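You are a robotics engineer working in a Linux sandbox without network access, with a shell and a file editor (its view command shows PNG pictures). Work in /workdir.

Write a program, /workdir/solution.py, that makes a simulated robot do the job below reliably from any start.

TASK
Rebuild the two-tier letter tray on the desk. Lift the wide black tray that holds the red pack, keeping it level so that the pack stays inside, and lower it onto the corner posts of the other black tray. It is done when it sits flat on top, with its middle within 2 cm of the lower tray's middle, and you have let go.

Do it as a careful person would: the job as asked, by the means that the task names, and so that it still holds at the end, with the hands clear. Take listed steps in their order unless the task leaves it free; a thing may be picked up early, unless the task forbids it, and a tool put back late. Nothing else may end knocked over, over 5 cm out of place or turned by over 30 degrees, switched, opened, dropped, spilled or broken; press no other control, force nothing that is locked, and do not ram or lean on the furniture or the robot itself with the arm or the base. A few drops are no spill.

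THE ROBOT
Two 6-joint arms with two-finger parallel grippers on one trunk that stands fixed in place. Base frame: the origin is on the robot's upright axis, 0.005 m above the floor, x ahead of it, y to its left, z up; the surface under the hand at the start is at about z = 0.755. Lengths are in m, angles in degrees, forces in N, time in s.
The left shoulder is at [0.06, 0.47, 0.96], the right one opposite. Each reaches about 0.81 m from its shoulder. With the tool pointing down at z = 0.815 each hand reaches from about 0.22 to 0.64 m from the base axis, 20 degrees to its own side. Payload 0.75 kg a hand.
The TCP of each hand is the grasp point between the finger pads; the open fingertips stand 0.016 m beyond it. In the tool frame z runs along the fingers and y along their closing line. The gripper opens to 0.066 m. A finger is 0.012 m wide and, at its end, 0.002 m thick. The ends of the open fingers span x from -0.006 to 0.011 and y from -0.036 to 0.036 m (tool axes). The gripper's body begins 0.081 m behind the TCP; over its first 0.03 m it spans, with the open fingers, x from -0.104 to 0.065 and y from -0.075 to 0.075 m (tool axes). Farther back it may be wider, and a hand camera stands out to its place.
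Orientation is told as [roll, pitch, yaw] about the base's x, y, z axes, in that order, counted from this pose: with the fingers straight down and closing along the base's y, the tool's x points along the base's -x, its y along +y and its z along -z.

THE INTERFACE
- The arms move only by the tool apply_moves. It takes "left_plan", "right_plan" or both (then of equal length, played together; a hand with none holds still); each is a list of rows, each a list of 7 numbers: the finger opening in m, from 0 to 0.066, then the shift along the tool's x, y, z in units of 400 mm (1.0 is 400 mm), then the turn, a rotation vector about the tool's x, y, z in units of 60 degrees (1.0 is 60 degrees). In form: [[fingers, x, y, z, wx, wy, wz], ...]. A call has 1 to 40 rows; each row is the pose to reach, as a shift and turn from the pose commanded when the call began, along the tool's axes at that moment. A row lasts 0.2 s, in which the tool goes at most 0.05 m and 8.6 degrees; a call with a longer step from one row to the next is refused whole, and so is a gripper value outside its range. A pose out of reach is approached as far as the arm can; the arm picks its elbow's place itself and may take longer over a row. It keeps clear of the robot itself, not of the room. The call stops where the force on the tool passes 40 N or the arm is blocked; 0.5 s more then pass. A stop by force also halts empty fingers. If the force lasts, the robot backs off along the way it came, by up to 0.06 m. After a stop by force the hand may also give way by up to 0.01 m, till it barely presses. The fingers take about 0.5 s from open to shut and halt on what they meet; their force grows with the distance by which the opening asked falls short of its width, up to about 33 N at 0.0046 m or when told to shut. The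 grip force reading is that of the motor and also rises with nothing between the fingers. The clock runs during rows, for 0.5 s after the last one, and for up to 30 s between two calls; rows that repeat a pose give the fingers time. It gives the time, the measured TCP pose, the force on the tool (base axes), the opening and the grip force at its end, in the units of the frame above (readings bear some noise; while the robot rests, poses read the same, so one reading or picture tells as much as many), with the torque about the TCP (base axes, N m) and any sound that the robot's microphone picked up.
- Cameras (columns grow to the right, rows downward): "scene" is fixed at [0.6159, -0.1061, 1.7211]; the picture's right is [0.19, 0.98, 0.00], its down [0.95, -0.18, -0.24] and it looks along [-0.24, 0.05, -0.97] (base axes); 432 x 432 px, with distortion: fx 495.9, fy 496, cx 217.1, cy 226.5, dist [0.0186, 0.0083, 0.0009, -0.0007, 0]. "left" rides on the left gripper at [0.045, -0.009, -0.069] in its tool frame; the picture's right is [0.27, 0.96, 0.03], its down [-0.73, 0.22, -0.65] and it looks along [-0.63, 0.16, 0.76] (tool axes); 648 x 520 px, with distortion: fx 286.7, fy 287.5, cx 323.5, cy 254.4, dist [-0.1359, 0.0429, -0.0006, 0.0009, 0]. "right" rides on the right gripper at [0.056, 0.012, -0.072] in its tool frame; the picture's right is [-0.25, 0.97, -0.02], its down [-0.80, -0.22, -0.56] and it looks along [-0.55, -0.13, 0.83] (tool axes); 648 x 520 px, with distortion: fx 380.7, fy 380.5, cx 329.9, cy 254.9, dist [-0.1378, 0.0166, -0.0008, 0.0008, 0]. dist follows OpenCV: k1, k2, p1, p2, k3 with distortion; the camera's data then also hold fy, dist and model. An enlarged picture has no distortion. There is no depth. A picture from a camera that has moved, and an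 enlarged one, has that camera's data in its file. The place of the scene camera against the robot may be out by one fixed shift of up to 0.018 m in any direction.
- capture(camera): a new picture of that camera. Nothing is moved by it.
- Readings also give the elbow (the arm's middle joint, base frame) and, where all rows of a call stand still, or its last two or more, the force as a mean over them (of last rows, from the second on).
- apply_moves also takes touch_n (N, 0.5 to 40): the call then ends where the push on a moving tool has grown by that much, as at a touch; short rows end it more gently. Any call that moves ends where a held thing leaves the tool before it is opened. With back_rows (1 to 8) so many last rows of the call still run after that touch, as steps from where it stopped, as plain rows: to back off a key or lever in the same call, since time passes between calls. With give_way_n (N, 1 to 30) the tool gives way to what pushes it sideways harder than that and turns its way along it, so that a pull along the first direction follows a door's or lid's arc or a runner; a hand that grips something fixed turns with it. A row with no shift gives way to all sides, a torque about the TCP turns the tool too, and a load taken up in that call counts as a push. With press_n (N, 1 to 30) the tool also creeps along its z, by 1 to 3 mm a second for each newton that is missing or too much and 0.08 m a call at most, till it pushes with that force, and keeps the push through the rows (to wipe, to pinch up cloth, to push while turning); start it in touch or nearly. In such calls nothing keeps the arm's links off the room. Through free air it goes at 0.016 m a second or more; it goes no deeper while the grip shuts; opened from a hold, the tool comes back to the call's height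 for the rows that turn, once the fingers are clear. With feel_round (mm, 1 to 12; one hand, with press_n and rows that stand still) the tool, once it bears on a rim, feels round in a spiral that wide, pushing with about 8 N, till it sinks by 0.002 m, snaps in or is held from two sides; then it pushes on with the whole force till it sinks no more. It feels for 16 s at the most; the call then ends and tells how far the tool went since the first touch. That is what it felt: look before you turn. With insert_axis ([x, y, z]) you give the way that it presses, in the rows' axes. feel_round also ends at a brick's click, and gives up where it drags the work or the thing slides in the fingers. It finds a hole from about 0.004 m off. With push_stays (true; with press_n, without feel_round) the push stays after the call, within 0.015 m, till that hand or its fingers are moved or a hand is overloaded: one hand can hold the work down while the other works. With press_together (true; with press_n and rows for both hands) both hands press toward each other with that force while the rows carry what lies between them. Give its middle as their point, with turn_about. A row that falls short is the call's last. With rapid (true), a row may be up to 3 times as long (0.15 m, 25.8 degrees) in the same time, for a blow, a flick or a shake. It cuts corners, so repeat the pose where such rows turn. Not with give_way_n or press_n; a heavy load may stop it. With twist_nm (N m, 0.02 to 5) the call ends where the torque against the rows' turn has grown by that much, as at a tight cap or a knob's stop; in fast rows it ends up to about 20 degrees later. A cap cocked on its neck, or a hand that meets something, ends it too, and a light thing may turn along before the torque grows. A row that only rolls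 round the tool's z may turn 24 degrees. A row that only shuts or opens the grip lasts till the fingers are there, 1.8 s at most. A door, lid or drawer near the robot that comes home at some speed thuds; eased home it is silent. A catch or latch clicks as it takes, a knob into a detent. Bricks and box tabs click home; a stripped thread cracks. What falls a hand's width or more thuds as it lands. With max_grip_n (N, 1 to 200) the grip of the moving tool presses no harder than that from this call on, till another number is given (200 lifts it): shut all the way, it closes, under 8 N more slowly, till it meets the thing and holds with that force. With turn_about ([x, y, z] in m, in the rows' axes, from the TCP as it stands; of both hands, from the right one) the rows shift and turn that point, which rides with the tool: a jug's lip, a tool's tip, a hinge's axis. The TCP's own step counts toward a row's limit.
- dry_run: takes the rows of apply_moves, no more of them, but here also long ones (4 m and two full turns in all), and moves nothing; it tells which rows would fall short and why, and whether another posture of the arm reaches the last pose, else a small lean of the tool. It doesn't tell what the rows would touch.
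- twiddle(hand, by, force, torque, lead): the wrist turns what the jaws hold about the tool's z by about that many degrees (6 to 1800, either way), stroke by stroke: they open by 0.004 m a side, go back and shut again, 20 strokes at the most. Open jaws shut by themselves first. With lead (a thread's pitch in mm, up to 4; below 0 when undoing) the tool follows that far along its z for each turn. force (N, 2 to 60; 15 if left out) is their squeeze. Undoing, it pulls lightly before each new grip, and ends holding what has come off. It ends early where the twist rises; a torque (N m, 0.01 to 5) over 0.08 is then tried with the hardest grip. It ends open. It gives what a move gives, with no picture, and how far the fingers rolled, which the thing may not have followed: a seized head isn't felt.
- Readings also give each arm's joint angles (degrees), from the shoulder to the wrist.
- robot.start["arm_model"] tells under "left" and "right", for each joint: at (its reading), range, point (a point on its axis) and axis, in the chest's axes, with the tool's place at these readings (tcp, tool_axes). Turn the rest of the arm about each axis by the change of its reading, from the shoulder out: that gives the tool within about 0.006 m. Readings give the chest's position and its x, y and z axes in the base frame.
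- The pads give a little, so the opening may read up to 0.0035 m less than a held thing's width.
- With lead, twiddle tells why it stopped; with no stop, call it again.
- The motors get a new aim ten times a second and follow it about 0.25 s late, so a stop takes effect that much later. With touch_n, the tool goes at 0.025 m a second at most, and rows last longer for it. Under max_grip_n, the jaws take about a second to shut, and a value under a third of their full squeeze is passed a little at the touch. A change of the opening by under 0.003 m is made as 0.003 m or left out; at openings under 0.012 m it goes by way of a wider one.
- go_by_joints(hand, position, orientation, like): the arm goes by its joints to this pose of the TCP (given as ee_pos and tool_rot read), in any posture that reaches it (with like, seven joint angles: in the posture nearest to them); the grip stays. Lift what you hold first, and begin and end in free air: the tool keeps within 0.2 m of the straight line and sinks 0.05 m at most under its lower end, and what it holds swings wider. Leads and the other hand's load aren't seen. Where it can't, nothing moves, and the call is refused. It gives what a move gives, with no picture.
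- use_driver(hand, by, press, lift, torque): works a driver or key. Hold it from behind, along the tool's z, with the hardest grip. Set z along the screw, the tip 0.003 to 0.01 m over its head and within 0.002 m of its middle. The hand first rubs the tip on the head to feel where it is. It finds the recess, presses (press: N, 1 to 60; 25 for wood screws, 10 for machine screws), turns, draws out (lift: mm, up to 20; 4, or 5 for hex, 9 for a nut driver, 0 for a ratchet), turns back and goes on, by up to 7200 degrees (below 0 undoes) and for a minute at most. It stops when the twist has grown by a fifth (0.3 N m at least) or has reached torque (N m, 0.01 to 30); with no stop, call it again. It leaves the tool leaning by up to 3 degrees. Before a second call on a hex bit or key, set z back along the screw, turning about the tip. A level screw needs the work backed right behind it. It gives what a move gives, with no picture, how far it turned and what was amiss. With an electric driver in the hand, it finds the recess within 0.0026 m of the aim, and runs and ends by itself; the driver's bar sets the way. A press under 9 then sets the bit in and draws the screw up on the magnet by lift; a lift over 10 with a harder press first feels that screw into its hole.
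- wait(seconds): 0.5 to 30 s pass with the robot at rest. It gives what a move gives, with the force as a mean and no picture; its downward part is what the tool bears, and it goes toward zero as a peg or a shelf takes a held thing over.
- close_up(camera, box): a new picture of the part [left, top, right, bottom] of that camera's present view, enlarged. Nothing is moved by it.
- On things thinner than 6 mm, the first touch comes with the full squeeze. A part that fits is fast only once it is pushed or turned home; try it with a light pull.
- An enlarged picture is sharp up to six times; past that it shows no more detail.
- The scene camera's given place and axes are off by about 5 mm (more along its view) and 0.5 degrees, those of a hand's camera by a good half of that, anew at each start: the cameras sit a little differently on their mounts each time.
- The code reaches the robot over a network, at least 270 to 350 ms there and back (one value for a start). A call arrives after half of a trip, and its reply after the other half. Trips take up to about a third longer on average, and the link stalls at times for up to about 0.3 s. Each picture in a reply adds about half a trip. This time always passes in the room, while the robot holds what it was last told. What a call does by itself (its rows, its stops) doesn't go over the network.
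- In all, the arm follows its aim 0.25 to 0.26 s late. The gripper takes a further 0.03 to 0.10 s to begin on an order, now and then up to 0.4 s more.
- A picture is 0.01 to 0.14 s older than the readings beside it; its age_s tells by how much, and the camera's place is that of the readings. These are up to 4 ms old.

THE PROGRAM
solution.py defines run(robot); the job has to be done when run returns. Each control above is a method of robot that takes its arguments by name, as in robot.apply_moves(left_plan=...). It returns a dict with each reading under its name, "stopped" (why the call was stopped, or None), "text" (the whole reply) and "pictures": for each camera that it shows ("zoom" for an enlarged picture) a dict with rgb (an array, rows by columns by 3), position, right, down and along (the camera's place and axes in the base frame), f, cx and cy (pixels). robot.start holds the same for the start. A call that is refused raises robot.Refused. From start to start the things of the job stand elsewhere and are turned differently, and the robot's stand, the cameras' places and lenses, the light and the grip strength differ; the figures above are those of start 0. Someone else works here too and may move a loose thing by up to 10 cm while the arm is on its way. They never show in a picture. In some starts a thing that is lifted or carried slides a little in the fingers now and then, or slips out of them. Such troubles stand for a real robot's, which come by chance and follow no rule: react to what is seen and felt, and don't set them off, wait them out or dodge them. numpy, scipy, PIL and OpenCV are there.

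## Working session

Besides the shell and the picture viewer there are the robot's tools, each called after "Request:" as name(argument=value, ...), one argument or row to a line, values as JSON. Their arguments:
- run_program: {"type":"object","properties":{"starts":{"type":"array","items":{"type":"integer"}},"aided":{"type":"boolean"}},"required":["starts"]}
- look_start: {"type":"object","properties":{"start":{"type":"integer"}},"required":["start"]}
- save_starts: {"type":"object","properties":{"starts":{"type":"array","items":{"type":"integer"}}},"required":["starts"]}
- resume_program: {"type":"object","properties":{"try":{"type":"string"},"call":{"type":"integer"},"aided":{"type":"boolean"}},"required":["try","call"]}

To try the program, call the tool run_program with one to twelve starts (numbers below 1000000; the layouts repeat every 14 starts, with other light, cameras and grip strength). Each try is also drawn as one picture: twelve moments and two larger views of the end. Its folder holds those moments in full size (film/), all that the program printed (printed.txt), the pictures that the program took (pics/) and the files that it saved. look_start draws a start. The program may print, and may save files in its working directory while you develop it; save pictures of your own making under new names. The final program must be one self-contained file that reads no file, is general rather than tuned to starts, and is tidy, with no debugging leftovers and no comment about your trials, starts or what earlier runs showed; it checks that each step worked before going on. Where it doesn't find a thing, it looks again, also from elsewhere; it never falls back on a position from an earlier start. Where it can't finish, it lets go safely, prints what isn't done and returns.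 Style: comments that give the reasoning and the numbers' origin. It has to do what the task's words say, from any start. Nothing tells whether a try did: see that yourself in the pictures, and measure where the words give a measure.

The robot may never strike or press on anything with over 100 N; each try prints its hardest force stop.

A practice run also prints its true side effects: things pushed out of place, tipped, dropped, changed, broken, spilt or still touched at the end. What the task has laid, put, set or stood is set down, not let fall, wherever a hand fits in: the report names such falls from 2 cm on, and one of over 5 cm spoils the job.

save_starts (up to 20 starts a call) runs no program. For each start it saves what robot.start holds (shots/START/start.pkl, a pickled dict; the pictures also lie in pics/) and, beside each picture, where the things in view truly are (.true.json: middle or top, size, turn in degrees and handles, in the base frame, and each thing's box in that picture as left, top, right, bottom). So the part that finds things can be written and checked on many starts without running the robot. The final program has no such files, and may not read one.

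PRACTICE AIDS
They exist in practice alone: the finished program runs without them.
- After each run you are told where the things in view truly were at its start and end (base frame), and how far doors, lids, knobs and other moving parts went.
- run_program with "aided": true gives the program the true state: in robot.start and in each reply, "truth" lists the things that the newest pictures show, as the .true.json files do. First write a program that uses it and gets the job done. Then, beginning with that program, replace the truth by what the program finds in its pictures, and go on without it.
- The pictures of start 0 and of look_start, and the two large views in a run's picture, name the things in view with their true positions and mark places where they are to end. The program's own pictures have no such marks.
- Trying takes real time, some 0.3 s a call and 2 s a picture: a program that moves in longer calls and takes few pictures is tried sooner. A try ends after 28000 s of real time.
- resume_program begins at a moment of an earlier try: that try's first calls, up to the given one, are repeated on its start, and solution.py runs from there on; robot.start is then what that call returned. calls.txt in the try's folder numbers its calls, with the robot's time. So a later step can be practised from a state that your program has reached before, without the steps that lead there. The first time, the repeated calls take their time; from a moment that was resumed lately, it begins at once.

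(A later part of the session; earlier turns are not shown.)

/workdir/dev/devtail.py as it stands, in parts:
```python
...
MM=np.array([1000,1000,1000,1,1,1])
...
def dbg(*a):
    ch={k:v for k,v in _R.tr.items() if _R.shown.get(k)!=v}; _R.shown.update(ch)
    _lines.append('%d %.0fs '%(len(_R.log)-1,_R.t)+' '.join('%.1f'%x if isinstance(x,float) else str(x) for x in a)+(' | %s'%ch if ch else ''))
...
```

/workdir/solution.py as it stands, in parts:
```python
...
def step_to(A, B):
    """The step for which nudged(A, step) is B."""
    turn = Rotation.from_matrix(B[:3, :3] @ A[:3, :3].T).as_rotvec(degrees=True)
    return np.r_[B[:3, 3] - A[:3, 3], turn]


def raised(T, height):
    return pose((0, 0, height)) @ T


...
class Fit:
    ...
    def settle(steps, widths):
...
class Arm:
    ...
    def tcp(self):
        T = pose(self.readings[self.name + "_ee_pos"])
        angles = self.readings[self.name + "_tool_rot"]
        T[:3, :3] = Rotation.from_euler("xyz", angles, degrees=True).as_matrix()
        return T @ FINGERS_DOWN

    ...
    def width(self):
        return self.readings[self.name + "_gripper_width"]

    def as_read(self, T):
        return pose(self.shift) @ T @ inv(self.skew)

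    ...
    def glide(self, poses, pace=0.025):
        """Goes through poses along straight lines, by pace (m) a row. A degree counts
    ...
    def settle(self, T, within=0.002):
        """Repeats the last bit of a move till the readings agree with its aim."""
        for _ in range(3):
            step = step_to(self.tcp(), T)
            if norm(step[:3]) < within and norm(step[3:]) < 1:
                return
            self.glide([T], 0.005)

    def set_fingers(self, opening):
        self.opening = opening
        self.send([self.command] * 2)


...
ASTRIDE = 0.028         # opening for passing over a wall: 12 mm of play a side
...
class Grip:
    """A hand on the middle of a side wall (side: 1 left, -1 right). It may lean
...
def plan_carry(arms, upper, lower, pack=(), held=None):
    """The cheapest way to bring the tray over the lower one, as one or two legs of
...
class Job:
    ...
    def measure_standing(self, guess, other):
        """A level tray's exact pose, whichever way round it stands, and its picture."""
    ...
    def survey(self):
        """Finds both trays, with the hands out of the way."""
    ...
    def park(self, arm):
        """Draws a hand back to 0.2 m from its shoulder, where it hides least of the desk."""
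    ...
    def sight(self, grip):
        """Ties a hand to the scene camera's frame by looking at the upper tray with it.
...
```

```bash
cd /workdir && cat dev/p5_job.py dev/devtail.py dev/lib.py
```

```text
# ---------------------------------------------------------------------------
# The job
# ---------------------------------------------------------------------------

DESK_Z = 0.755          # roughly; the fits find the true height
CORNERS = np.array([(x * HALF_LENGTH, y * HALF_WIDTH, 0) for x in (1, -1) for y in (1, -1)])


def seat_on(lower, upper):
    """The upper tray's place on the lower one, the way round that is nearer to it."""
    turned = abs(wrapped(yaw_of(upper) - yaw_of(lower))) > 90
    return lower @ pose((0, 0, HEIGHT), (0, 0, 180 * turned))


def misfit(lower, upper):
    """How far each corner of the upper tray is from its seat: along, across, above."""
    return carry(inv(seat_on(lower, upper)) @ upper, CORNERS) - CORNERS


def levelled(T):
    return pose(T[:3, 3], (0, 0, yaw_of(T)))


class Job:
    def __init__(self, robot):
        self.robot = robot
        readings = dict(robot.start)
        self.arms = [Arm(robot, readings, name) for name in ("left", "right")]
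        self.camera = View(robot.start["pictures"]["scene"])
        self.upper = self.lower = None      # the trays, as last seen
        self.pack = ()                      # red spots, in the upper tray's frame
        self.grip = None                    # what holds the upper tray now

    # -- looking ------------------------------------------------------------

    def arm_solids(self):
        return [solid for arm in self.arms for solid in arm.solids(arm.joints())]

    def overview(self):
        return View(self.robot.capture(camera="scene")["pictures"]["scene"], self.arm_solids())

    def close_up(self, point, radius):
        last = self.camera.size - 1
        half = min(radius * self.camera.pixels_per_m(point), last.min() / 2)
        middle = np.clip(self.camera.project(point), half, last - half)
        reply = self.robot.close_up(camera="scene",
                                    box=np.r_[middle - half, middle + half].tolist())
        return View(reply["pictures"]["zoom"], self.arm_solids())

    def whole_view(self, T):
        return self.close_up(carry(T, (0, 0, HEIGHT / 2)), 0.23)

    def corner_views(self, T):
        """About five times enlarged: a wall's rim is then over 10 px wide."""
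        return [self.close_up(point, 0.08)
                for point in carry(T, 0.74 * CORNERS + (0, 0, HEIGHT / 2))]

    def measure_standing(self, guess, other):
        """A level tray's exact pose, whichever way round it stands, and its picture."""
        view = self.whole_view(guess).behind(other)
        rough = [fit_tray([view], levelled(guess) @ about("z", turn),
                          spread_of(0.008, 2, 0.5, 0.012)) for turn in (0, 180)]
        views = [v.behind(other) for v in self.corner_views(best_of(rough).T)]
        fine = [fit_tray(views, levelled(fit.T), spread_of(0.005, 1, 0.5, 0.012)) for fit in rough]
        dbg("standing", np.array([f.score for f in rough + fine]) * 100, best_of(fine))  # DBG
        return best_of(fine), view

    def candidates(self, view):
        desk = DESK_Z if self.lower is None else self.lower[2, 3]
        fits = [fit_tray([view], guess, spread_of(0.008, 2, 0.5, 0.015))
                for guess in tray_guesses(view, desk, 10)]
        return sorted(fits, key=lambda fit: -fit.score)

    def survey(self):
        """Finds both trays, with the hands out of the way."""
        view = self.overview()
        fits = self.candidates(view)
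        self.upper = lower = None
        for fit in [f for f in fits if red_spots(view, f.T)[1] > 0.03][:3]:
            exact, near = self.measure_standing(fit.T, None)
            if exact.support > 0.7:
                self.upper, self.pack = exact.T, red_spots(near, exact.T)[0]
                break
        if self.upper is None:
            raise Trouble("the tray with the red pack is not to be seen")
        for fit in [f for f in fits if norm(f.T[:2, 3] - self.upper[:2, 3]) > 0.2][:3]:
            exact, _ = self.measure_standing(fit.T, self.upper)
            if exact.support > 0.7:
                lower = exact.T
                break
        if lower is None:
            raise Trouble("the lower tray is not to be seen")
        self.lower = lower

    def track(self, shift, turn, exact=True):
        """Measures the held tray, and from it how it sits in the hand."""
        grip = self.grip
        self.check_hold()
        expected, tcp = grip.tray(), grip.arm.as_seen(grip.arm.tcp())
        spread = spread_of(shift, turn, pivot=tcp[:3, 3] - expected[:3, 3])
        fit = fit_tray([self.whole_view(expected)], expected, spread)
        dbg("track", step_to(expected, fit.T) * MM, fit)  # DBG
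        if exact:
            fit = fit_tray(self.corner_views(fit.T), expected, spread, fit.T)
            dbg("     ", step_to(expected, fit.T) * MM, fit)  # DBG
        if fit.support < 0.6:
            raise Trouble("the held tray is not seen where the hand is")
        self.upper, grip.hanging = fit.T, inv(fit.T) @ tcp

    # -- moving -------------------------------------------------------------

    def park(self, arm):
        """Draws a hand back to 0.2 m from its shoulder, where it hides least of the desk."""
        desk = np.array(list(itertools.product(np.arange(0.25, 0.75, 0.03),
                                               np.arange(-0.55, 0.5, 0.03), [DESK_Z])))
        outward = np.sign(arm.shoulder[1])
        places = [pose(arm.shoulder, (0, 0, outward * angle)) @ pose((0.2, 0, 0.1)) @ FINGERS_DOWN
                  for angle in (0, 25, 50)]
        arm.swing(min(places, key=lambda T: hidden(self.camera.eye, desk,
                                                   arm.solids(arm.solve(T)[0])).sum()))

    def sight(self, grip):
        """Ties a hand to the scene camera's frame by looking at the upper tray with it.
        The two may disagree by 25 mm, and the hand may point 9 degrees off its reading."""
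        arm = grip.arm
        arm.opening = WIDE_OPEN
        for T in viewpoints(grip, self.upper, FreeRoom(self.upper, self.lower))[:6:2]:
            arm.swing(arm.as_read(T))
            view, tcp = arm.look(), arm.tcp()
            expected = tcp @ inv(arm.as_seen(tcp)) @ self.upper
            spread = spread_of(0.015, 4, pivot=tcp[:3, 3] - expected[:3, 3])
            steps = np.random.default_rng(0).multivariate_normal(np.zeros(6), spread, 6)
            small = view.shrunk(3)
            rough = best_of(fit_tray([small], expected, spread, nudged(expected, step))
                            for step in [np.zeros(6), *steps])
            fit = fit_tray([view], expected, spread, rough.T)
            true = self.upper @ inv(fit.T) @ tcp
            shift = tcp[:3, 3] - true[:3, 3]
            dbg("sight", arm.name, step_to(true, tcp) * MM, fit)  # DBG
            if fit.support > 0.75 and fit.doubt < 0.005 and norm(shift) < 0.045:
                arm.shift, arm.skew = shift, inv(tcp) @ pose(shift) @ true
                return
        raise Trouble(f"the {arm.name} hand's camera does not show the tray where it was")

    def take(self, grip):
        """Brings the fingers down astride the wall and shuts them."""
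        arm = grip.arm
        over, at = (arm.as_read(self.upper @ raised(grip.standing, z)) for z in (0.06, 0))
        arm.opening = ASTRIDE
        arm.glide([raised(over, 0.02), over])
        arm.settle(over)
        fit = fit_tray([self.whole_view(self.upper)], self.upper, spread_of(0.004, 1.5))
        moved = norm(carry(fit.T, CORNERS) - carry(self.upper, CORNERS)).max()
        dbg("still there", moved * 1000, fit)  # DBG
        if fit.support < 0.6 or moved > 0.012:
            raise Trouble("the upper tray is no longer where it was")
        arm.glide([at], 0.01)
        arm.settle(at)
        dbg("at wall", step_to(at, arm.tcp()) * MM)  # DBG
        if norm(arm.tcp()[:3, 3] - at[:3, 3]) > 0.008:
            raise Trouble("the fingers did not get down beside the wall")
        arm.set_fingers(0)
        self.check_hold(arm)

    def check_hold(self, arm=None):
        arm = arm or self.grip.arm
        if not 0.0015 < arm.width() < 0.01:
            raise Trouble(f"the {arm.name} fingers are {arm.width() * 1000:.1f} mm apart, "
                          "which is not the wall's thickness")

    def let_go(self, arm):
        """Opens, and leaves straight up along the wall."""
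        arm.set_fingers(ASTRIDE)
        tcp = arm.tcp()
        arm.glide([pose(0.06 * self.upper[:3, 2]) @ tcp], 0.01)
        arm.glide([raised(arm.tcp(), 0.04)])
        self.park(arm)

    def move_tray(self, poses, pace):
        self.grip.arm.glide([self.grip.tcp_for(T) for T in poses], pace)
        self.check_hold()

    def lift(self):
        """Lifts the tray clear of the desk, levels it, and takes it to carrying height."""
        place = levelled(self.upper)
        self.move_tray([raised(place, 0.004), raised(place, 0.018)], 0.004)
        self.track(0.004, 3, exact=False)
        place[2, 3] = self.lower[2, 3] + HEIGHT + CLEARANCE
        self.move_tray([place], 0.01)
        self.track(0.004, 2)

    def carry_over(self):
        legs = plan_carry(self.arms, self.upper, self.lower, held=self.grip)
        dbg("legs", [(g.arm.name, g.side, g.facing, g.lean, len(p)) for g, p in legs])  # DBG
        for grip, poses in legs:
            if grip is not self.grip:
                self.track(0.005, 2)
                self.sight(grip)
                self.take(grip)
                giver, self.grip = self.grip.arm, grip
                self.move_tray([self.upper], 0.005)
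                self.let_go(giver)
                self.track(0.005, 3)
            self.move_tray(poses, 0.02)

    def lower_onto(self):
        """Lowers the tray in steps, lining it up anew after each, till it rests."""
        self.track(0.006, 2)
        height = 0.015
        for _ in range(14):
            seat = seat_on(self.lower, self.upper)
            self.move_tray([seat @ pose((0, 0, height))], 0.003)
            self.track(0.003, 1.5)
            off = misfit(self.lower, self.upper)
            along, across = abs(off[:, :2]).max(0)
            dbg("height", height * 1000, "along", off[:2, 0] * 1000, "across", off[::2, 1] * 1000, "above", off[:, 2] * 1000)  # DBG
            if height > 0.01:
                height = 0.006
            elif height > 0:
                if across < 0.0018 and along < 0.004:
                    height = -0.002
            elif across > 0.003 or along > 0.006:
                height = 0.006
            elif off[:, 2].max() > 0.003:
                height -= 0.001
            else:
                return
        raise Trouble("the tray could not be lined up with the lower one")

    def do(self):
        for arm in self.arms:
            self.park(arm)
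        self.survey()
        grip = plan_carry(self.arms, self.upper, self.lower, self.pack)[0][0]
        self.sight(grip)
        self.take(grip)
        self.grip = grip
        self.lift()
        self.carry_over()
        self.lower_onto()
        self.let_go(self.grip.arm)
        fit, _ = self.measure_standing(self.upper, None)
        off = misfit(self.lower, fit.T)
        dbg("FINAL along", off[:2, 0] * 1000, "across", off[::2, 1] * 1000, "above", off[:, 2] * 1000)  # DBG


def run(robot):
    try:
        Job(robot).do()
    except Trouble as trouble:
        print(trouble)


import pickle as _pickle, traceback as _tb
class _Rec:
    def __init__(s, robot):
        s._r = robot; s.start = robot.start; s.Refused = robot.Refused; s.log = [("start", {}, robot.start)]; s.t=0; s.tr={}; s.shown={}
    def __getattr__(s, n):
        def f(**kw):
            o = getattr(s._r, n)(**kw); s.t=o.get('time_s',s.t)
            for t in o.get('truth',[]):
                if 'tray' in t['name']: s.tr[t['name'][0]]=(*[round(c*1000) for c in t['centre']],round(t['yaw']),t['tilt'])
            k=dict(o); k['pictures']={c:{**p,'rgb':None} for c,p in o['pictures'].items()}
            s.log.append((n, kw, k)); return o
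        return f
np.set_printoptions(precision=1,suppress=True,linewidth=200,floatmode='fixed',sign=' ')
MM=np.array([1000,1000,1000,1,1,1])
Fit.__repr__=lambda f:'<s%.2f d%.1f q%.2f>'%(f.support,f.doubt*1e3,f.score)
_lines=[]; _fits=[]
def dbg(*a):
    ch={k:v for k,v in _R.tr.items() if _R.shown.get(k)!=v}; _R.shown.update(ch)
    _lines.append('%d %.0fs '%(len(_R.log)-1,_R.t)+' '.join('%.1f'%x if isinstance(x,float) else str(x) for x in a)+(' | %s'%ch if ch else ''))
_ft=fit_tray
def fit_tray(views,*a,**k):
    f=_ft(views,*a,**k)
    _fits.append((len(_R.log)-1,[(v.idx,v.size[0],v.blockers) for v in views],a,k,f.T,f.support,f.score)); return f
_vi=View.__init__
def _vinit(s,*a):
    _vi(s,*a); s.idx=len(_R.log)-1
View.__init__=_vinit
_run=run
def run(robot):
    global _R
    _R=_Rec(robot)
    try: _run(_R)
    except Exception: dbg(_tb.format_exc()); raise
    finally:
        dbg('END')
        open('dbg.txt','w').write('\n'.join(_lines)+'\n'); _pickle.dump((_R.log,_fits),open('log.pkl','wb'))
import glob,pickle,json,time,sys,re
for f in sorted(glob.glob('/workdir/dev/p[0-9]_*.py')): exec(compile(open(f).read(),f,'exec'))
np.set_printoptions(precision=2,suppress=True,linewidth=200,floatmode='fixed',sign=' ')
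def truthT(things,n):
    t=[t for t in things if n in t['name']][0]; yaw=t['yaw']
    return pose((*t['centre'][:2],t['foot_top_z'][0]),(0,0,yaw))
def draw(view,Ts,k=1,text=''):
    im=(255*(view.rgb[:,:,::-1]/255.)**0.55).astype(np.uint8); im=cv2.resize(im,None,fx=k,fy=k,interpolation=cv2.INTER_CUBIC)
    for T in Ts:
        px,n,_,o=edge_pieces(view,T)
        for p,nn,oo in zip(px,n,o):
            t=nn[::-1]*(1,-1)*2.5
            a,b=[tuple(np.rint((((p+s*t)+.5)*k-.5)*16).astype(int).tolist()) for s in(-1,1)]
            cv2.line(im,a,b,(0,255,0) if oo else (255,255,0),1,cv2.LINE_AA,4)
    cv2.putText(im,text,(5,22),0,.7,(0,0,255),2)
    return im
def sheet(ims,n,name='v/z.png'):
    h=max(i.shape[0] for i in ims); w=max(i.shape[1] for i in ims)
    ims=[cv2.copyMakeBorder(i,0,h-i.shape[0],0,w-i.shape[1],0) for i in ims]
    while len(ims)%n: ims.append(ims[0]*0)
    cv2.imwrite(name,np.vstack([np.hstack(ims[i:i+n]) for i in range(0,len(ims),n)]))
MM=np.array([1000,1000,1000,1,1,1])
```

```bash
cd /workdir && ls runs/007_start1 runs/007_start1/film runs/007_start1/pics && cat runs/007_start1/dbg.txt && cat runs/007_start1/calls.txt | cut -c1-200
```

```text
runs/007_start1:
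calls.txt
dbg.txt
film
film.png
log.pkl
pics
printed.txt
solution.py

runs/007_start1/film:
00_0s.png
01_6s.png
02_6s.png
03_7s.png
04_12s.png
05_24s.png
06_24s.png
07_31s.png
08_36s.png
09_41s.png
10_41s.png
11_42s.png

runs/007_start1/pics:
000_left.json
000_left.png
000_right.json
000_right.png
000_scene.json
000_scene.png
004_scene.json
004_scene.png
005_zoom.json
005_zoom.png
006_zoom.json
006_zoom.png
007_zoom.json
007_zoom.png
008_zoom.json
008_zoom.png
009_zoom.json
009_zoom.png
010_zoom.json
010_zoom.png
012_zoom.json
012_zoom.png
013_zoom.json
013_zoom.png
014_zoom.json
014_zoom.png
015_zoom.json
015_zoom.png
018_right.json
018_right.png
020_zoom.json
020_zoom.png
025_zoom.json
025_zoom.png
028_zoom.json
028_zoom.png
029_zoom.json
029_zoom.png
030_zoom.json
030_zoom.png
031_zoom.json
031_zoom.png
033_zoom.json
033_zoom.png
8 6s standing [ 159.6  121.3  164.4  112.6] <s0.99 d0.2 q1.64> | {'u': (570, -324, 786, 2, 0), 'l': (478, -32, 786, -177, 0)}
13 6s standing [ 148.9  123.4  150.2  116.5] <s0.92 d0.3 q1.50>
15 24s sight right [ -2.6  11.9 -16.1  -0.8   2.1  -0.2] <s1.00 d1.2 q1.72>
17 28s still there 10.6 <s1.00 d1.4 q1.68>
18 31s at wall [-0.3 -0.1 -0.5 -0.2  0.4 -0.2]
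21 36s track [ 0.1  0.0  1.8 -1.7 -0.2  0.3] <s1.00 d1.4 q1.74> | {'u': (565, -323, 793, 2, 2)}
23 39s track [-0.8  1.3 -4.1  0.5 -0.5  0.3] <s0.40 d3.2 q0.70> | {'u': (570, -315, 810, 3, 12)}
27 39s       [-2.3 -1.3  3.4 -2.4  1.5  0.3] <s0.43 d0.6 q0.87>
27 39s END
1 4.2 s apply_moves
2 6.4 s apply_moves
3 6.8 s capture
4 8.9 s close_up
5 9.5 s close_up
6 10.1 s close_up
7 10.6 s close_up
8 11.1 s close_up
9 12.2 s close_up
10 12.9 s close_up
11 13.4 s close_up
12 13.9 s close_up
13 14.5 s close_up
14 24.3 s apply_moves
15 24.6 s capture
16 27.6 s apply_moves
17 27.9 s close_up
18 30.8 s apply_moves
19 32.6 s apply_moves
20 35.7 s apply_moves
21 36.0 s close_up
22 39.4 s apply_moves
23 39.7 s close_up
24 40.3 s close_up
25 40.8 s close_up
26 41.3 s close_up
27 41.8 s close_up
```

```bash
cd /workdir && cat runs/007_start0/dbg.txt | cut -c1-260; cat runs/007_start3/dbg.txt | cut -c1-260
```

```text
8 6s standing [ 163.7  110.4  172.0  107.5] <s1.00 d0.2 q1.72> | {'u': (536, -270, 785, 3, 0), 'l': (454, 60, 785, -84, 0)}
13 6s standing [ 126.4  102.5  146.8  118.4] <s0.99 d0.2 q1.47>
15 20s sight right [ 15.1   3.0 -13.6  -0.4   1.2  -0.6] <s0.99 d0.6 q1.67>
19 26s still there 2.9 <s0.87 d2.3 q1.58>
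20 30s at wall [ 0.5  0.1  1.3 -0.1 -0.1  0.0]
23 34s track [-0.8 -2.1  2.2  0.9 -0.4  0.1] <s0.97 d2.2 q1.62> | {'u': (532, -273, 794, 3, 1)}
25 38s track [-1.2 -1.6 -8.8 -2.8  1.5  0.2] <s1.00 d2.2 q1.78> | {'u': (534, -270, 856, 3, 3)}
29 38s       [ -1.1  -1.5 -10.4  -3.0   2.0   0.3] <s1.00 d0.5 q1.70>
29 38s legs [('right', -1, 0, -9, 25)]
32 53s track [ 2.3  0.5  6.3  1.5 -1.6  0.1] <s0.99 d1.2 q1.52> | {'u': (455, 59, 876, -84, 2)}
36 53s       [ 2.4  0.8  6.0  1.5 -1.2  0.1] <s0.97 d0.3 q1.59>
38 59s track [ 0.6 -1.8  1.6  1.3 -0.7 -0.1] <s0.94 d1.7 q1.53> | {'u': (453, 62, 859, -84, 0)}
42 59s       [-0.8  1.5 -4.3  0.4  0.3  0.1] <s0.95 d0.3 q1.50>
42 59s height 15.0 along [-3.1 -1.7] across [ 0.7 -1.2] above [ 13.1  12.0  15.9  14.9]
44 64s track [-3.0 -0.1 -3.5  0.5  2.4  0.0] <s0.87 d1.3 q1.53> | {'u': (455, 60, 850, -84, 0)}
48 64s       [-2.7  0.1 -5.1  0.2  2.6 -0.0] <s0.79 d0.3 q1.49>
48 64s height 6.0 along [ 0.7 -0.8] across [-3.2 -1.1] above [-6.6  3.7 -3.9  6.4]
50 69s track [-3.6  0.9 -5.7  1.0  2.0  0.1] <s0.88 d1.4 q1.50> | {'u': (454, 61, 850, -84, 2)}
54 69s       [ 2.7 -0.8  8.3 -0.5 -2.5  0.1] <s0.98 d0.3 q1.53>
54 69s height 6.0 along [ 0.5  1.4] across [ 2.2  1.2] above [ 15.1   7.6   9.3   1.7]
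56 74s track [-3.4 -2.1 -2.6  1.7  3.0 -0.1] <s0.83 d1.7 q1.46> | {'u': (453, 62, 851, -84, 0)}
60 74s       [-0.2  1.2 -5.3  0.7  0.1 -0.0] <s0.93 d0.3 q1.47>
60 74s height 6.0 along [-3.0 -2.4] across [ 0.4 -0.4] above [ 3.4  1.7  6.7  5.0]
62 79s track [ 1.1 -2.8  5.7  0.7 -0.7 -0.1] <s0.95 d1.7 q1.54> | {'u': (453, 61, 848, -84, 0)}
66 79s       [ 0.6 -2.0  3.4  0.9 -0.1 -0.1] <s0.88 d0.3 q1.54>
66 79s height -2.0 along [ 0.9  0.9] across [ 0.2  0.2] above [ 2.6  0.9  8.5  6.7]
68 84s track [-4.3  3.1 -6.7  0.3  2.4  0.4] <s0.92 d1.3 q1.54> | {'u': (454, 63, 845, -84, 0)}
72 84s       [-3.9  3.3 -8.3  0.2  2.6  0.3] <s0.80 d0.3 q1.48>
72 84s height -3.0 along [-3.6 -3.3] across [-2.2 -2.4] above [-13.9  -3.9  -9.5   0.5]
81 101s standing [ 132.4  113.7  136.9  119.6] <s0.87 d0.2 q1.37>
81 101s FINAL along [-1.8 -1.6] across [ 1.0  0.7] above [ 2.7  2.3  2.2  1.8]
81 101s END
8 7s standing [ 130.3  110.6  153.2  106.8] <s0.94 d0.2 q1.53> | {'u': (451, -64, 795, -1, 0), 'l': (523, 195, 795, -3, 0)}
13 7s standing [ 156.9  125.2  163.3  107.8] <s0.97 d0.3 q1.63>
15 20s sight right [-4.1  4.0  6.2 -0.3  0.5 -1.3] <s0.95 d0.8 q1.60>
19 27s still there 15.8 <s0.89 d1.3 q1.21>
19 27s END
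```

View /workdir/runs/007_start1/film.png

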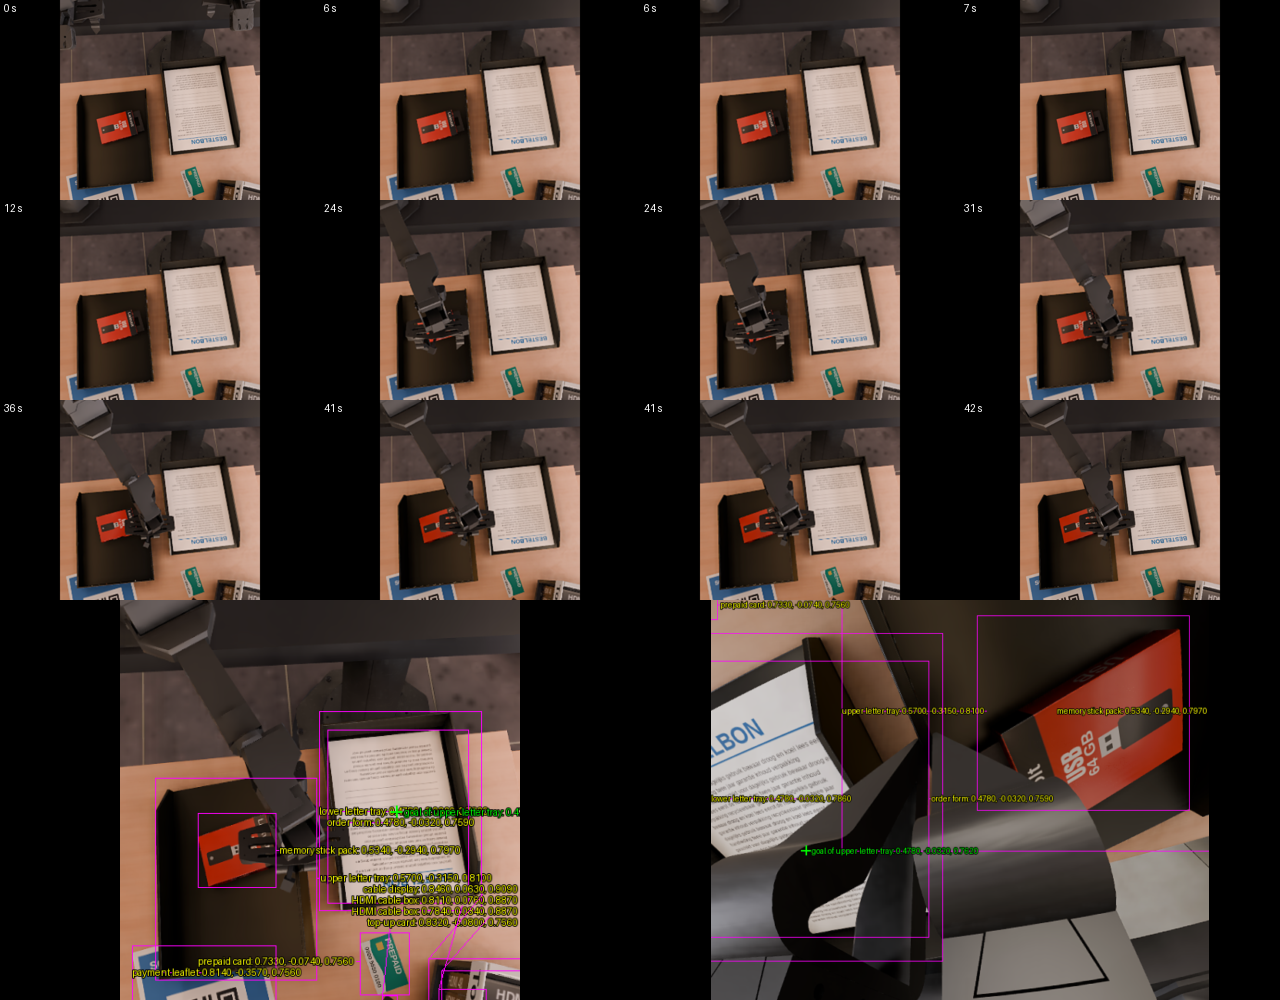

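```bash
cd /workdir && python3 -c "
import pickle,numpy as np
log,fits=pickle.load(open('runs/007_start1/log.pkl','rb'))
for i,(n,kw,r) in enumerate(log):
    if i>=16: print(i,n,r.get('time_s'),r.get('right_ee_pos'),r.get('right_tool_rot'),r.get('right_wrist_force'),r.get('right_torque'),r.get('right_gripper_width'),r.get('right_grasp_force'), r.get('sound'))
print(log[22][2]['text'])
print(log[23][2]['truth'])
log,fits=pickle.load(open('runs/007_start0/log.pkl','rb'))
for i,(n,kw,r) in enumerate(log):
    if i>=16 and n=='apply_moves': print(i,n,r.get('time_s'),r.get('right_ee_pos'),r.get('right_tool_rot'),r.get('right_wrist_force'),r.get('right_torque'),r.get('right_gripper_width'),r.get('right_grasp_force'), r.get('sound'))
"

```

```text
16 apply_moves 27.6 [0.5809, -0.2084, 0.8508] [0.6, 7.8, -177.3] [6.3, 2.5, 5.9] [-0.28, 0.37, 0.01] 0.0282 0.0 None
17 close_up None None None None None None None None
18 apply_moves 30.8 [0.5801, -0.2091, 0.79] [0.9, 7.1, -177.4] [-0.2, 0.0, 5.4] [-0.13, 0.44, -0.01] 0.0282 0.0 None
19 apply_moves 32.6 [0.5805, -0.2095, 0.7897] [0.8, 7.1, -177.5] [-1.1, -0.1, 4.9] [-0.34, 0.35, -0.02] 0.0045 33.0 None
20 apply_moves 35.7 [0.576, -0.2099, 0.7931] [4.5, 5.7, -177.1] [-2.6, -2.1, -13.6] [0.47, -0.4, 0.02] 0.0045 32.5 None
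21 close_up None None None None None None None None
22 apply_moves 39.4 [0.5804, -0.21, 0.874] [3.0, 6.1, -177.2] [-0.6, -1.2, -13.9] [0.34, -0.35, 0.05] 0.0058 32.6 None
23 close_up None None None None None None None None
24 close_up None None None None None None None None
25 close_up None None None None None None None None
26 close_up None None None None None None None None
27 close_up None None None None None None None None
time_s: 39.4
left_ee_pos: [0.2588, 0.471, 1.0598]
left_tool_rot: [-1.0, -0.5, 0.0]
left_wrist_force: [10.0, -0.6, 7.0]
left_mean force: [9.59, -1.0, 6.94]
left_torque: [0.07, 0.28, 0.02]
left_gripper_width: 0.0659
left_grasp_force: 0.0
left_joint angles: [-1.4, -30.8, 0.0, 118.6, 1.0, 91.8, -1.4]
left_elbow: [-0.0432, 0.4681, 1.2481]
right_ee_pos: [0.5804, -0.21, 0.874]
right_tool_rot: [3.0, 6.1, -177.2]
right_wrist_force: [-0.6, -1.2, -13.9]
right_mean force: [-1.7, -0.05, -12.58]
right_torque: [0.34, -0.35, 0.05]
right_gripper_width: 0.0058
right_grasp_force: 32.6
right_joint angles: [28.4, 50.2, 0.0, 46.3, -5.5, 79.3, -153.5]
right_elbow: [0.2961, -0.3419, 1.106]
right joints allow a turn about the tool's z of: [320.0, -20.0]
chest position: [0.0002, 0.0, 0.9601]
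chest axes: [[1.0, 0.0, -0.0001], [0.0, 1.0, 0.0], [0.0001, 0.0, 1.0]]
[{'name': 'upper letter tray', 'centre': [0.57, -0.315, 0.81], 'size': [0.32, 0.236, 0.06], 'yaw': 3.0, 'tilt': 12, 'foot_top_z': [0.756, 0.865]}, {'name': 'lower letter tray', 'centre': [0.478, -0.032, 0.786], 'size': [0.32, 0.236, 0.06], 'yaw': -177.0, 'tilt': 0, 'foot_top_z': [0.756, 0.816]}, {'name': 'memory stick pack', 'centre': [0.534, -0.294, 0.797], 'size': [0.088, 0.019, 0.15], 'yaw': 13.0, 'tilt': 78, 'foot_top_z': [0.771, 0.824]}, {'name': 'order form', 'centre': [0.478, -0.032, 0.759], 'corners': [[0.621, 0.08, 0.759], [0.324, 0.065, 0.759], [0.335, -0.145, 0.759], [0.632, -0.13, 0.759]], 'top_z': 0.76, 'own_corners': [[0.324, 0.065, 0.759], [0.335, -0.145, 0.759], [0.632, -0.13, 0.759], [0.621, 0.08, 0.759]], 'lies_open': 1.0}, {'name': 'prepaid card', 'centre': [0.733, -0.074, 0.756], 'size': [0.086, 0.054, 0.001], 'yaw': 15.0, 'tilt': 0, 'foot_top_z': [0.756, 0.757]}, {'name': 'payment leaflet', 'centre': [0.814, -0.357, 0.756], 'corners': [[0.937, -0.222, 0.756], [0.647, -0.286, 0.756], [0.692, -0.491, 0.756], [0.982, -0.427, 0.756]], 'top_z': 0.757, 'own_corners': [[0.982, -0.427, 0.756], [0.937, -0.222, 0.756], [0.647, -0.286, 0.756], [0.692, -0.491, 0.756]], 'lies_open': 1.0}, {'name': 'top-up card', 'centre': [0.832, -0.08, 0.756], 'size': [0.086, 0.054, 0.001], 'yaw': 142.0, 'tilt': 180, 'foot_top_z': [0.756, 0.757]}, {'name': 'HDMI cable box', 'centre': [0.784, 0.084, 0.887], 'size': [0.147, 0.028, 0.212], 'yaw': 73.0, 'tilt': 0, 'foot_top_z': [0.781, 0.993]}, {'name': 'HDMI cable box', 'centre': [0.811, 0.076, 0.887], 'size': [0.147, 0.028, 0.212], 'yaw': 73.0, 'tilt': 0, 'foot_top_z': [0.781, 0.993]}, {'name': 'cable display', 'centre': [0.846, 0.063, 0.909], 'size': [0.176, 0.189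, 0.307], 'yaw': 73.0, 'tilt': 0, 'foot_top_z': [0.756, 1.062]}, {'name': 'HDMI cable box', 'centre': [0.838, 0.068, 0.887], 'size': [0.147, 0.028, 0.212], 'yaw': 73.0, 'tilt': 0, 'foot_top_z': [0.781, 0.993]}, {'name': 'HDMI cable box', 'centre': [0.865, 0.06, 0.887], 'size': [0.147, 0.028, 0.212], 'yaw': 73.0, 'tilt': 0, 'foot_top_z': [0.781, 0.993]}, {'name': 'gift card', 'centre': [0.963, -0.153, 0.756], 'size': [0.086, 0.054, 0.001], 'yaw': 38.0, 'tilt': 0, 'foot_top_z': [0.756, 0.757]}, {'name': 'HDMI cable box', 'centre': [0.892, 0.052, 0.887], 'size': [0.147, 0.028, 0.212], 'yaw': 73.0, 'tilt': 0, 'foot_top_z': [0.781, 0.993]}, {'name': 'HDMI cable box', 'centre': [0.919, 0.044, 0.887], 'size': [0.147, 0.028, 0.212], 'yaw': 73.0, 'tilt': 0, 'foot_top_z': [0.781, 0.993]}]
16 apply_moves 23.5 [0.5512, -0.3856, 0.8449] [-0.3, 10.6, 2.5] [-4.6, 0.5, 4.7] [0.03, 0.36, -0.08] 0.0282 0.0 None
17 apply_moves 24.9 [0.5495, -0.3883, 0.845] [-0.3, 10.4, 2.3] [24.2, 3.9, -2.8] [0.01, 0.39, 0.03] 0.0282 0.1 None
18 apply_moves 26.4 [0.5498, -0.3879, 0.8474] [-0.3, 10.5, 2.3] [0.5, -0.3, -8.9] [0.13, -0.41, 0.01] 0.0282 0.0 None
20 apply_moves 29.5 [0.5506, -0.3879, 0.7898] [-0.5, 10.1, 2.3] [1.0, 0.4, 5.3] [0.01, 0.37, -0.03] 0.0282 0.0 None
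21 apply_moves 31.3 [0.5506, -0.3873, 0.7899] [-0.3, 10.1, 2.6] [1.8, 0.9, 5.1] [-0.05, 0.4, -0.05] 0.0045 32.9 None
22 apply_moves 34.4 [0.5467, -0.3886, 0.7983] [2.9, 11.4, 2.6] [0.8, 1.1, -12.2] [-0.35, -0.37, 0.02] 0.0048 32.4 None
24 apply_moves 37.9 [0.5493, -0.3862, 0.8688] [2.2, 11.2, 2.4] [0.3, -0.5, -12.3] [-0.16, -0.36, -0.03] 0.0051 33.0 None
30 apply_moves 50.3 [0.304, -0.0567, 0.8811] [5.6, 8.6, -84.3] [-8.6, -14.9, -3.3] [0.35, 0.29, -0.08] 0.0051 33.0 None
31 apply_moves 53.4 [0.3411, 0.0352, 0.8791] [5.4, 8.4, -84.2] [-12.1, -22.8, -4.9] [0.36, 0.3, 0.0] 0.0051 33.1 None
37 apply_moves 58.9 [0.3395, 0.0378, 0.8655] [4.0, 7.4, -84.3] [-13.6, -22.7, -3.1] [0.25, 0.09, 0.01] 0.0051 33.0 None
43 apply_moves 63.9 [0.3404, 0.0369, 0.857] [3.8, 6.9, -85.0] [-5.9, -9.1, -0.6] [0.03, 0.21, 0.01] 0.0051 33.4 None
49 apply_moves 69.2 [0.3403, 0.0365, 0.8536] [5.7, 6.2, -84.3] [14.9, 26.0, -5.2] [-0.16, 0.67, 0.01] 0.0051 32.8 None
55 apply_moves 74.4 [0.3393, 0.0384, 0.8574] [4.3, 7.1, -84.5] [-8.7, -14.6, -2.2] [0.22, 0.17, -0.05] 0.0051 33.2 None
61 apply_moves 79.1 [0.3393, 0.0372, 0.8549] [4.1, 6.7, -84.6] [-8.4, -15.0, -1.2] [0.13, 0.2, 0.01] 0.0051 32.7 None
67 apply_moves 84.1 [0.3404, 0.0391, 0.8526] [3.8, 6.0, -84.9] [-12.3, -23.0, -1.7] [0.54, 0.1, 0.02] 0.0051 33.1 None
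73 apply_moves 89.9 [0.3402, 0.0391, 0.8524] [3.7, 6.0, -85.0] [-0.3, -0.9, -0.3] [0.17, -0.08, 0.01] 0.0282 0.0 None
74 apply_moves 92.4 [0.344, 0.0392, 0.912] [4.0, 5.9, -84.4] [5.0, 9.9, -6.2] [0.31, -0.06, -0.06] 0.0282 0.0 None
75 apply_moves 94.1 [0.3442, 0.0394, 0.9538] [4.3, 6.1, -84.4] [-13.6, -23.2, -6.8] [0.34, -0.21, -0.02] 0.0282 0.0 None
76 apply_moves 101.4 [0.2539, -0.4682, 1.0644] [0.9, -1.9, 0.1] [10.0, 1.4, 5.9] [-0.11, 0.06, -0.04] 0.0282 0.1 None
```

```bash
cd /workdir && ls runs | tr '\n' ' '; echo; for d in runs/00[1-46]*; do echo "== $d"; wc -l $d/solution.py; head -c 1500 $d/printed.txt; done 2>/dev/null | cut -c1-220 | head -120
```

```text
002_start3 003_start7 004_start11 004_start3 004_start7 005_start0 005_start10 005_start11 005_start13 005_start14 005_start15 005_start16 005_start17 005_start4 005_start5 005_start6 005_start7 006_start0 006_start12 006_start19 006_start7 007_start0 007_start1 007_start3 
== runs/002_start3
27 runs/002_start3/solution.py
[{'name': 'upper letter tray', 'centre': [0.451, -0.064, 0.795], 'size': [0.32, 0.236, 0.06], 'yaw': -1.0, 'tilt': 0, 'foot_top_z': [0.765, 0.825]}, {'name': 'lower letter tray', 'centre': [0.523, 0.195, 0.795], 'size': 
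['Refused', 'start']
1.95 times; it has an f, cx and cy of its own
1.95 times; it has an f, cx and cy of its own
== runs/003_start7
59 runs/003_start7/solution.py
above t 2.7 err [-1.0796  0.4686  5.9   ] [ 0.6 -0.1 -0.1] F [3.2, 2.2, 6.7] [-0.13, 0.29, -0.12] 0.0659 0.1 None
time_s: 2.7
left_ee_pos: [0.3328, 0.1222, 1.04]
left_tool_rot: [0.6, 0.4, 0.0]
left_wrist_force: [6.6, -7.6, 6.5]
left_torque: [0.37, 0.33, -0.02]
left_gripper_width: 0.0659
left_grasp_force: 0.0
left_joint angles: [51.9, 17.0, 0.0, 71.0, 0.0, 92.8, 51.8]
left_elbow: [0.149, 0.3559, 1.2289]
right_ee_pos: [0.496, -0.2899, 0.9189]
right_tool_rot: [0.7, -30.1, 3.5]
right_wrist_force: [3.2, 2.2, 6.7]
right_torque: [-0.13, 0.29, -0.12]
right_gripper_width: 0.0659
right_grasp_force: 0.1
right_joint angles: [27.0, 11.4, 0.0, 108.7, -20.1, 33.3, 37.6]
right_elbow: [0.165, -0.4158, 1.2419]
right joints allow a turn about the tool's z of: [130.0, -210.0]
chest position: [-0.0002, -0.0001, 0.96]
chest axes: [[1.0, 0.0, 0.0], [0.0, 1.0, 0.0], [0.0, 0.0, 1.0]] dict_keys(['stopped', 'text', 'time_s', 'left_ee_pos', 'left_tool_rot', 'left_wrist_force', 'left_torque', 'left_gripper_width', 'left_grasp_force', 'left_j
again t 3.7 err [ 1.4204  0.2686 -0.3   ] [ 0.2 -0.4  0.1] F [1.6, 1.8, 6.1] [-0.05, 0.21, -0.18] 0.0659 0.0 None
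again t 4.7 err [ 0.3204 -0.4314 -1.4   ] [ 0.  -0.   0.2] == runs/004_start11
65 runs/004_start11/solution.py
== runs/004_start3
65 runs/004_start3/solution.py
== runs/004_start7
65 runs/004_start7/solution.py
== runs/006_start0
547 runs/006_start0/solution.py
== runs/006_start12
547 runs/006_start12/solution.py
== runs/006_start19
547 runs/006_start19/solution.py
== runs/006_start7
547 runs/006_start7/solution.py
```

View /workdir/runs/007_start1/pics/018_right.png

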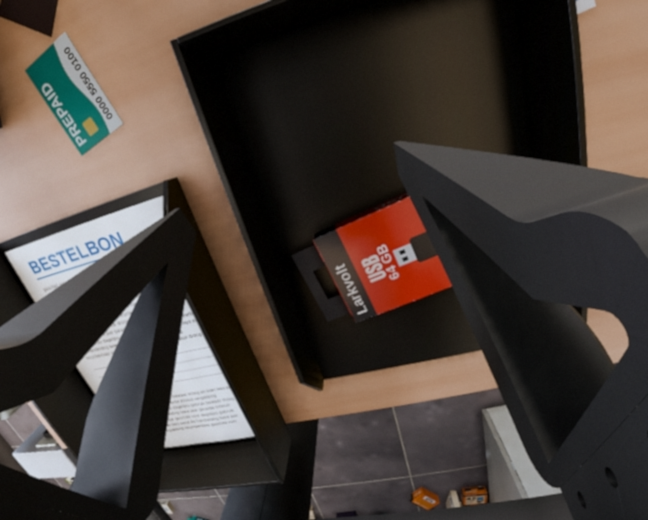

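```bash
cd /workdir && sed -n 1,65p runs/004_start7/solution.py | cut -c1-200; ls runs/004_start7 runs/006_start7; cat runs/006_start7/dbg.txt 2>/dev/null | cut -c1-220 | head -40
```

```text
import numpy as np, pickle
from scipy.spatial.transform import Rotation as Rot
R0=np.diag([-1.,1,-1])
def rz(a): return Rot.from_euler('z',a,degrees=True).as_matrix()
def ry(a): return Rot.from_euler('y',a,degrees=True).as_matrix()
def rx(a): return Rot.from_euler('x',a,degrees=True).as_matrix()
np.set_printoptions(precision=4,suppress=True,linewidth=200)
class A:
    def __init__(s,robot):
        s.r=robot; s.s=dict(robot.start); s.g={'left':.066,'right':.066}; s.log=[]
    def pose(s,h):
        return np.array(s.s[h+'_ee_pos']), Rot.from_euler('xyz',s.s[h+'_tool_rot'],degrees=True).as_matrix()@R0
    def thing(s,n):
        return [t for t in s.s['truth'] if n in t['name']][0]
    def rel(s,h,dp,dR=np.eye(3),g=None,v=.03,w=6,hold=0,**kw):
        p,R=s.pose(h)
        if g is not None: s.g[h]=g
        d=R.T@np.array(dp,float); rv=R.T@Rot.from_matrix(dR).as_rotvec(degrees=True)
        n=int(max(1,np.ceil(np.linalg.norm(d)/v),np.ceil(np.linalg.norm(rv)/w)))
        rows=[[s.g[h],*(d*k/n/.4),*(rv*k/n/60)] for k in range(1,n+1)]
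        rows+= [rows[-1]]*hold
        o=s.r.apply_moves(**{h+'_plan':[[float(x) for x in r] for r in rows]},**kw); s.s.update(o); s.last=o
        return o
    def go(s,h,P,RR,tag='',**kw):
        p,R=s.pose(h)
        o=s.rel(h,np.array(P)-p,RR@R.T,**kw)
        p,R=s.pose(h)
        print(tag,'t',o['time_s'],'err',(p-P)*1000,Rot.from_matrix(R@RR.T).as_rotvec(degrees=True).round(1),'F',o[h+'_wrist_force'],o[h+'_torque'],o[h+'_gripper_width'],o[h+'_grasp_force'],o['stopped'
        return o
    def cap(s,c,tag=''):
        o=s.r.capture(camera=c); s.s.update(o); s.log.append((tag,dict(s.s))); return o
    def tr(s):
        for t in s.s['truth']:
            if 'tray' in t['name'] or 'pack' in t['name']: print('     ',t)
SH={'left':np.array([.06,.47,.96]),'right':np.array([.06,-.47,.96])}
def fk(h,q,jac=False):
    R1=rz(q[0]);R2=R1@ry(q[1]);E=SH[h]+R2@[.06,0,.3];R3=R2@ry(q[2]);W=E+R3@[0,0,.3]
    R4=R3@rz(q[3]);R5=R4@ry(q[4]);R=R5@rz(q[5]);P=W+R@[0,0,.1997]
    if not jac: return P,R
    ax=[np.array([0,0,1.]),R1[:,1],R1[:,1],R3[:,2],R4[:,1],R[:,2]];pt=[SH[h],SH[h],E,W,W,W]
    return np.array([np.r_[np.cross(a,P-p),a] for a,p in zip(ax,pt)]).T
def ik(h,P,R):
    w=P-R[:,2]*.1997-SH[h]; a1=np.degrees(np.arctan2(w[1],w[0])); r=np.hypot(*w[:2]); d=np.linalg.norm(w)
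    L1=np.hypot(.06,.3); off=np.degrees(np.arctan2(.06,.3))
    b=np.arccos(np.clip((d*d-L1*L1-.09)/(2*L1*.3),-1,1))
    a2=np.degrees(np.arctan2(r,w[2])-np.arctan2(.3*np.sin(b),L1+.3*np.cos(b)))-off; a3=np.degrees(b)+off
    M=(rz(a1)@ry(a2+a3)).T@R
    return np.r_[a1,a2,a3,np.degrees([np.arctan2(M[1,2],M[0,2]),np.arccos(M[2,2]),np.arctan2(M[2,1],-M[2,0])])]
def run(robot):
    a=A(robot); h='right'
    cmd=list(a.pose(h)); log=[]
    def goq(q,tag,g=.066,v=.03):
        P,R=fk(h,q); d=cmd[1].T@(P-cmd[0]); rv=Rot.from_matrix(cmd[1].T@R).as_rotvec(degrees=True)
        n=int(max(1,np.ceil(np.linalg.norm(d)/v),np.ceil(np.linalg.norm(rv)/(v*200))))
        rows=[[g,*(d*k/n/.4),*(rv*k/n/60)] for k in range(1,n+1)]
        o=robot.apply_moves(**{h+'_plan':[[float(x) for x in r] for r in rows]}); a.s.update(o); cmd[:]=P,R
        log.append((tag,np.array(q),ik(h,*a.pose(h)),o))
    q0=ik(h,np.array([.45,-.15,.95]),R0)
    goq(q0,'go')
    for k in list(range(0,10))+list(range(10,-10,-1))+list(range(-10,1)):
        goq(q0+k*.3,'ramp',v=.005)
    for k in (4,0,-4,0): goq(q0+k,'slow',v=.005)
    for k in (4,0,-4,0): goq(q0+k,'fast',v=.03)
    for P in ([.35,-.4,1.0],[.55,-.3,.95],[.4,0,.95],[.45,-.15,.95]): goq(ik(h,np.array(P)-[0,.1,0],rz(30)@R0),'far')
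    pickle.dump(log,open('log.pkl','wb'))
runs/004_start7:
calls.txt
film
film.png
log.pkl
pics
printed.txt
solution.py

runs/006_start7:
calls.txt
dbg.txt
film
film.png
log.pkl
pics
printed.txt
solution.py
look [ 0.2  0.2 -0.3] [ 0.2  0.2 -0.3] shift [-3.8  6.4 -0.5] skew [ 3.2 -0.0  0.9] 1.00 1.77 1.70
look2 [ 0.5  1.7 -2.1] [-0.3 -0.2 -1.9] shift [-1.3  7.0  1.6] skew [ 3.1 -0.4  0.3] 1.00 3.18 1.79
pre0 [-2.5 -1.7 -0.2] [-1.0  0.2 -0.5] shift [-0.1  3.4  3.0] skew [ 6.2  3.9  0.8] 0.93 10.42 1.55
pre25 [ 1.2  1.7  1.9] [ 0.1  1.6 -0.4] shift [-16.4   3.4   2.5] skew [ 2.5  0.9 -0.9] 1.00 12.24 1.69
look25 [ 2.1 -2.1  2.7] [-1.2  0.5 -2.9] shift [-4.0  7.8 -0.6] skew [ 2.8 -0.5 -0.1] 1.00 1.23 1.63
preL [ 1.3 -4.1 -6.1] [ 0.1  0.1 -1.2] shift [ 0.4  6.6  2.0] skew [ 3.1 -1.4  0.1] 0.82 5.86 1.24
look [ 0.6  1.0  4.9] [-0.4 -0.4 -1.2] shift [-3.9  5.8 -1.2] skew [ 3.3  0.0  0.9] 1.00 1.76 1.70
```

```bash
cd /workdir && cat > dev/exp_grip.py <<'EOF'


def _truth(robot):
    o=robot.capture(camera='scene')
    t=[t for t in o['truth'] if 'upper' in t['name']][0]
    return 'tilt %d span %.0f foot %.3f'%(t['tilt'],1000*(t['foot_top_z'][1]-t['foot_top_z'][0]),t['foot_top_z'][0])
def _do(self):
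    global GRIP_DEPTH
    for arm in self.arms: self.park(arm)
    self.survey()
    g0 = plan_carry(self.arms, self.upper, self.lower, self.pack)[0][0]
    self.sight(g0); arm=g0.arm
    dbg('grip',arm.name,g0.side,g0.facing,g0.lean)
    for d in (0.037,0.030,0.024,0.016,0.008):
        GRIP_DEPTH=d
        g=Grip(arm,g0.side,g0.facing,g0.lean)
        over, at = (arm.as_read(self.upper @ raised(g.standing, z)) for z in (0.07, 0))
        arm.opening=ASTRIDE
        arm.glide([over]); arm.glide([at],0.01); arm.settle(at); arm.set_fingers(0)
        w=[arm.width()]
        at=arm.tcp()
        out=[]
        for z in (0.02,0.04,0.08):
            arm.glide([raised(at,z)],0.005); w.append(arm.width()); out.append('%.0f '%(1000*(arm.tcp()[2,3]-at[2,3]))+_truth(self.robot))
        arm.readings.update(self.robot.wait(seconds=10)); w.append(arm.width()); out.append(_truth(self.robot))
        dbg('depth',d*1000,np.array(w)*1000,out, step_to(at,arm.tcp())*MM)
        arm.glide([at],0.005); arm.settle(at); arm.set_fingers(ASTRIDE)
        arm.glide([over],0.01)
        self.upper=self.measure_standing(self.upper,None)[0].T
Job.do=_do
EOF
cat dev/p[0-9]_*.py dev/exp_grip.py dev/devtail.py > solution.py
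```

```text
(no output)
```

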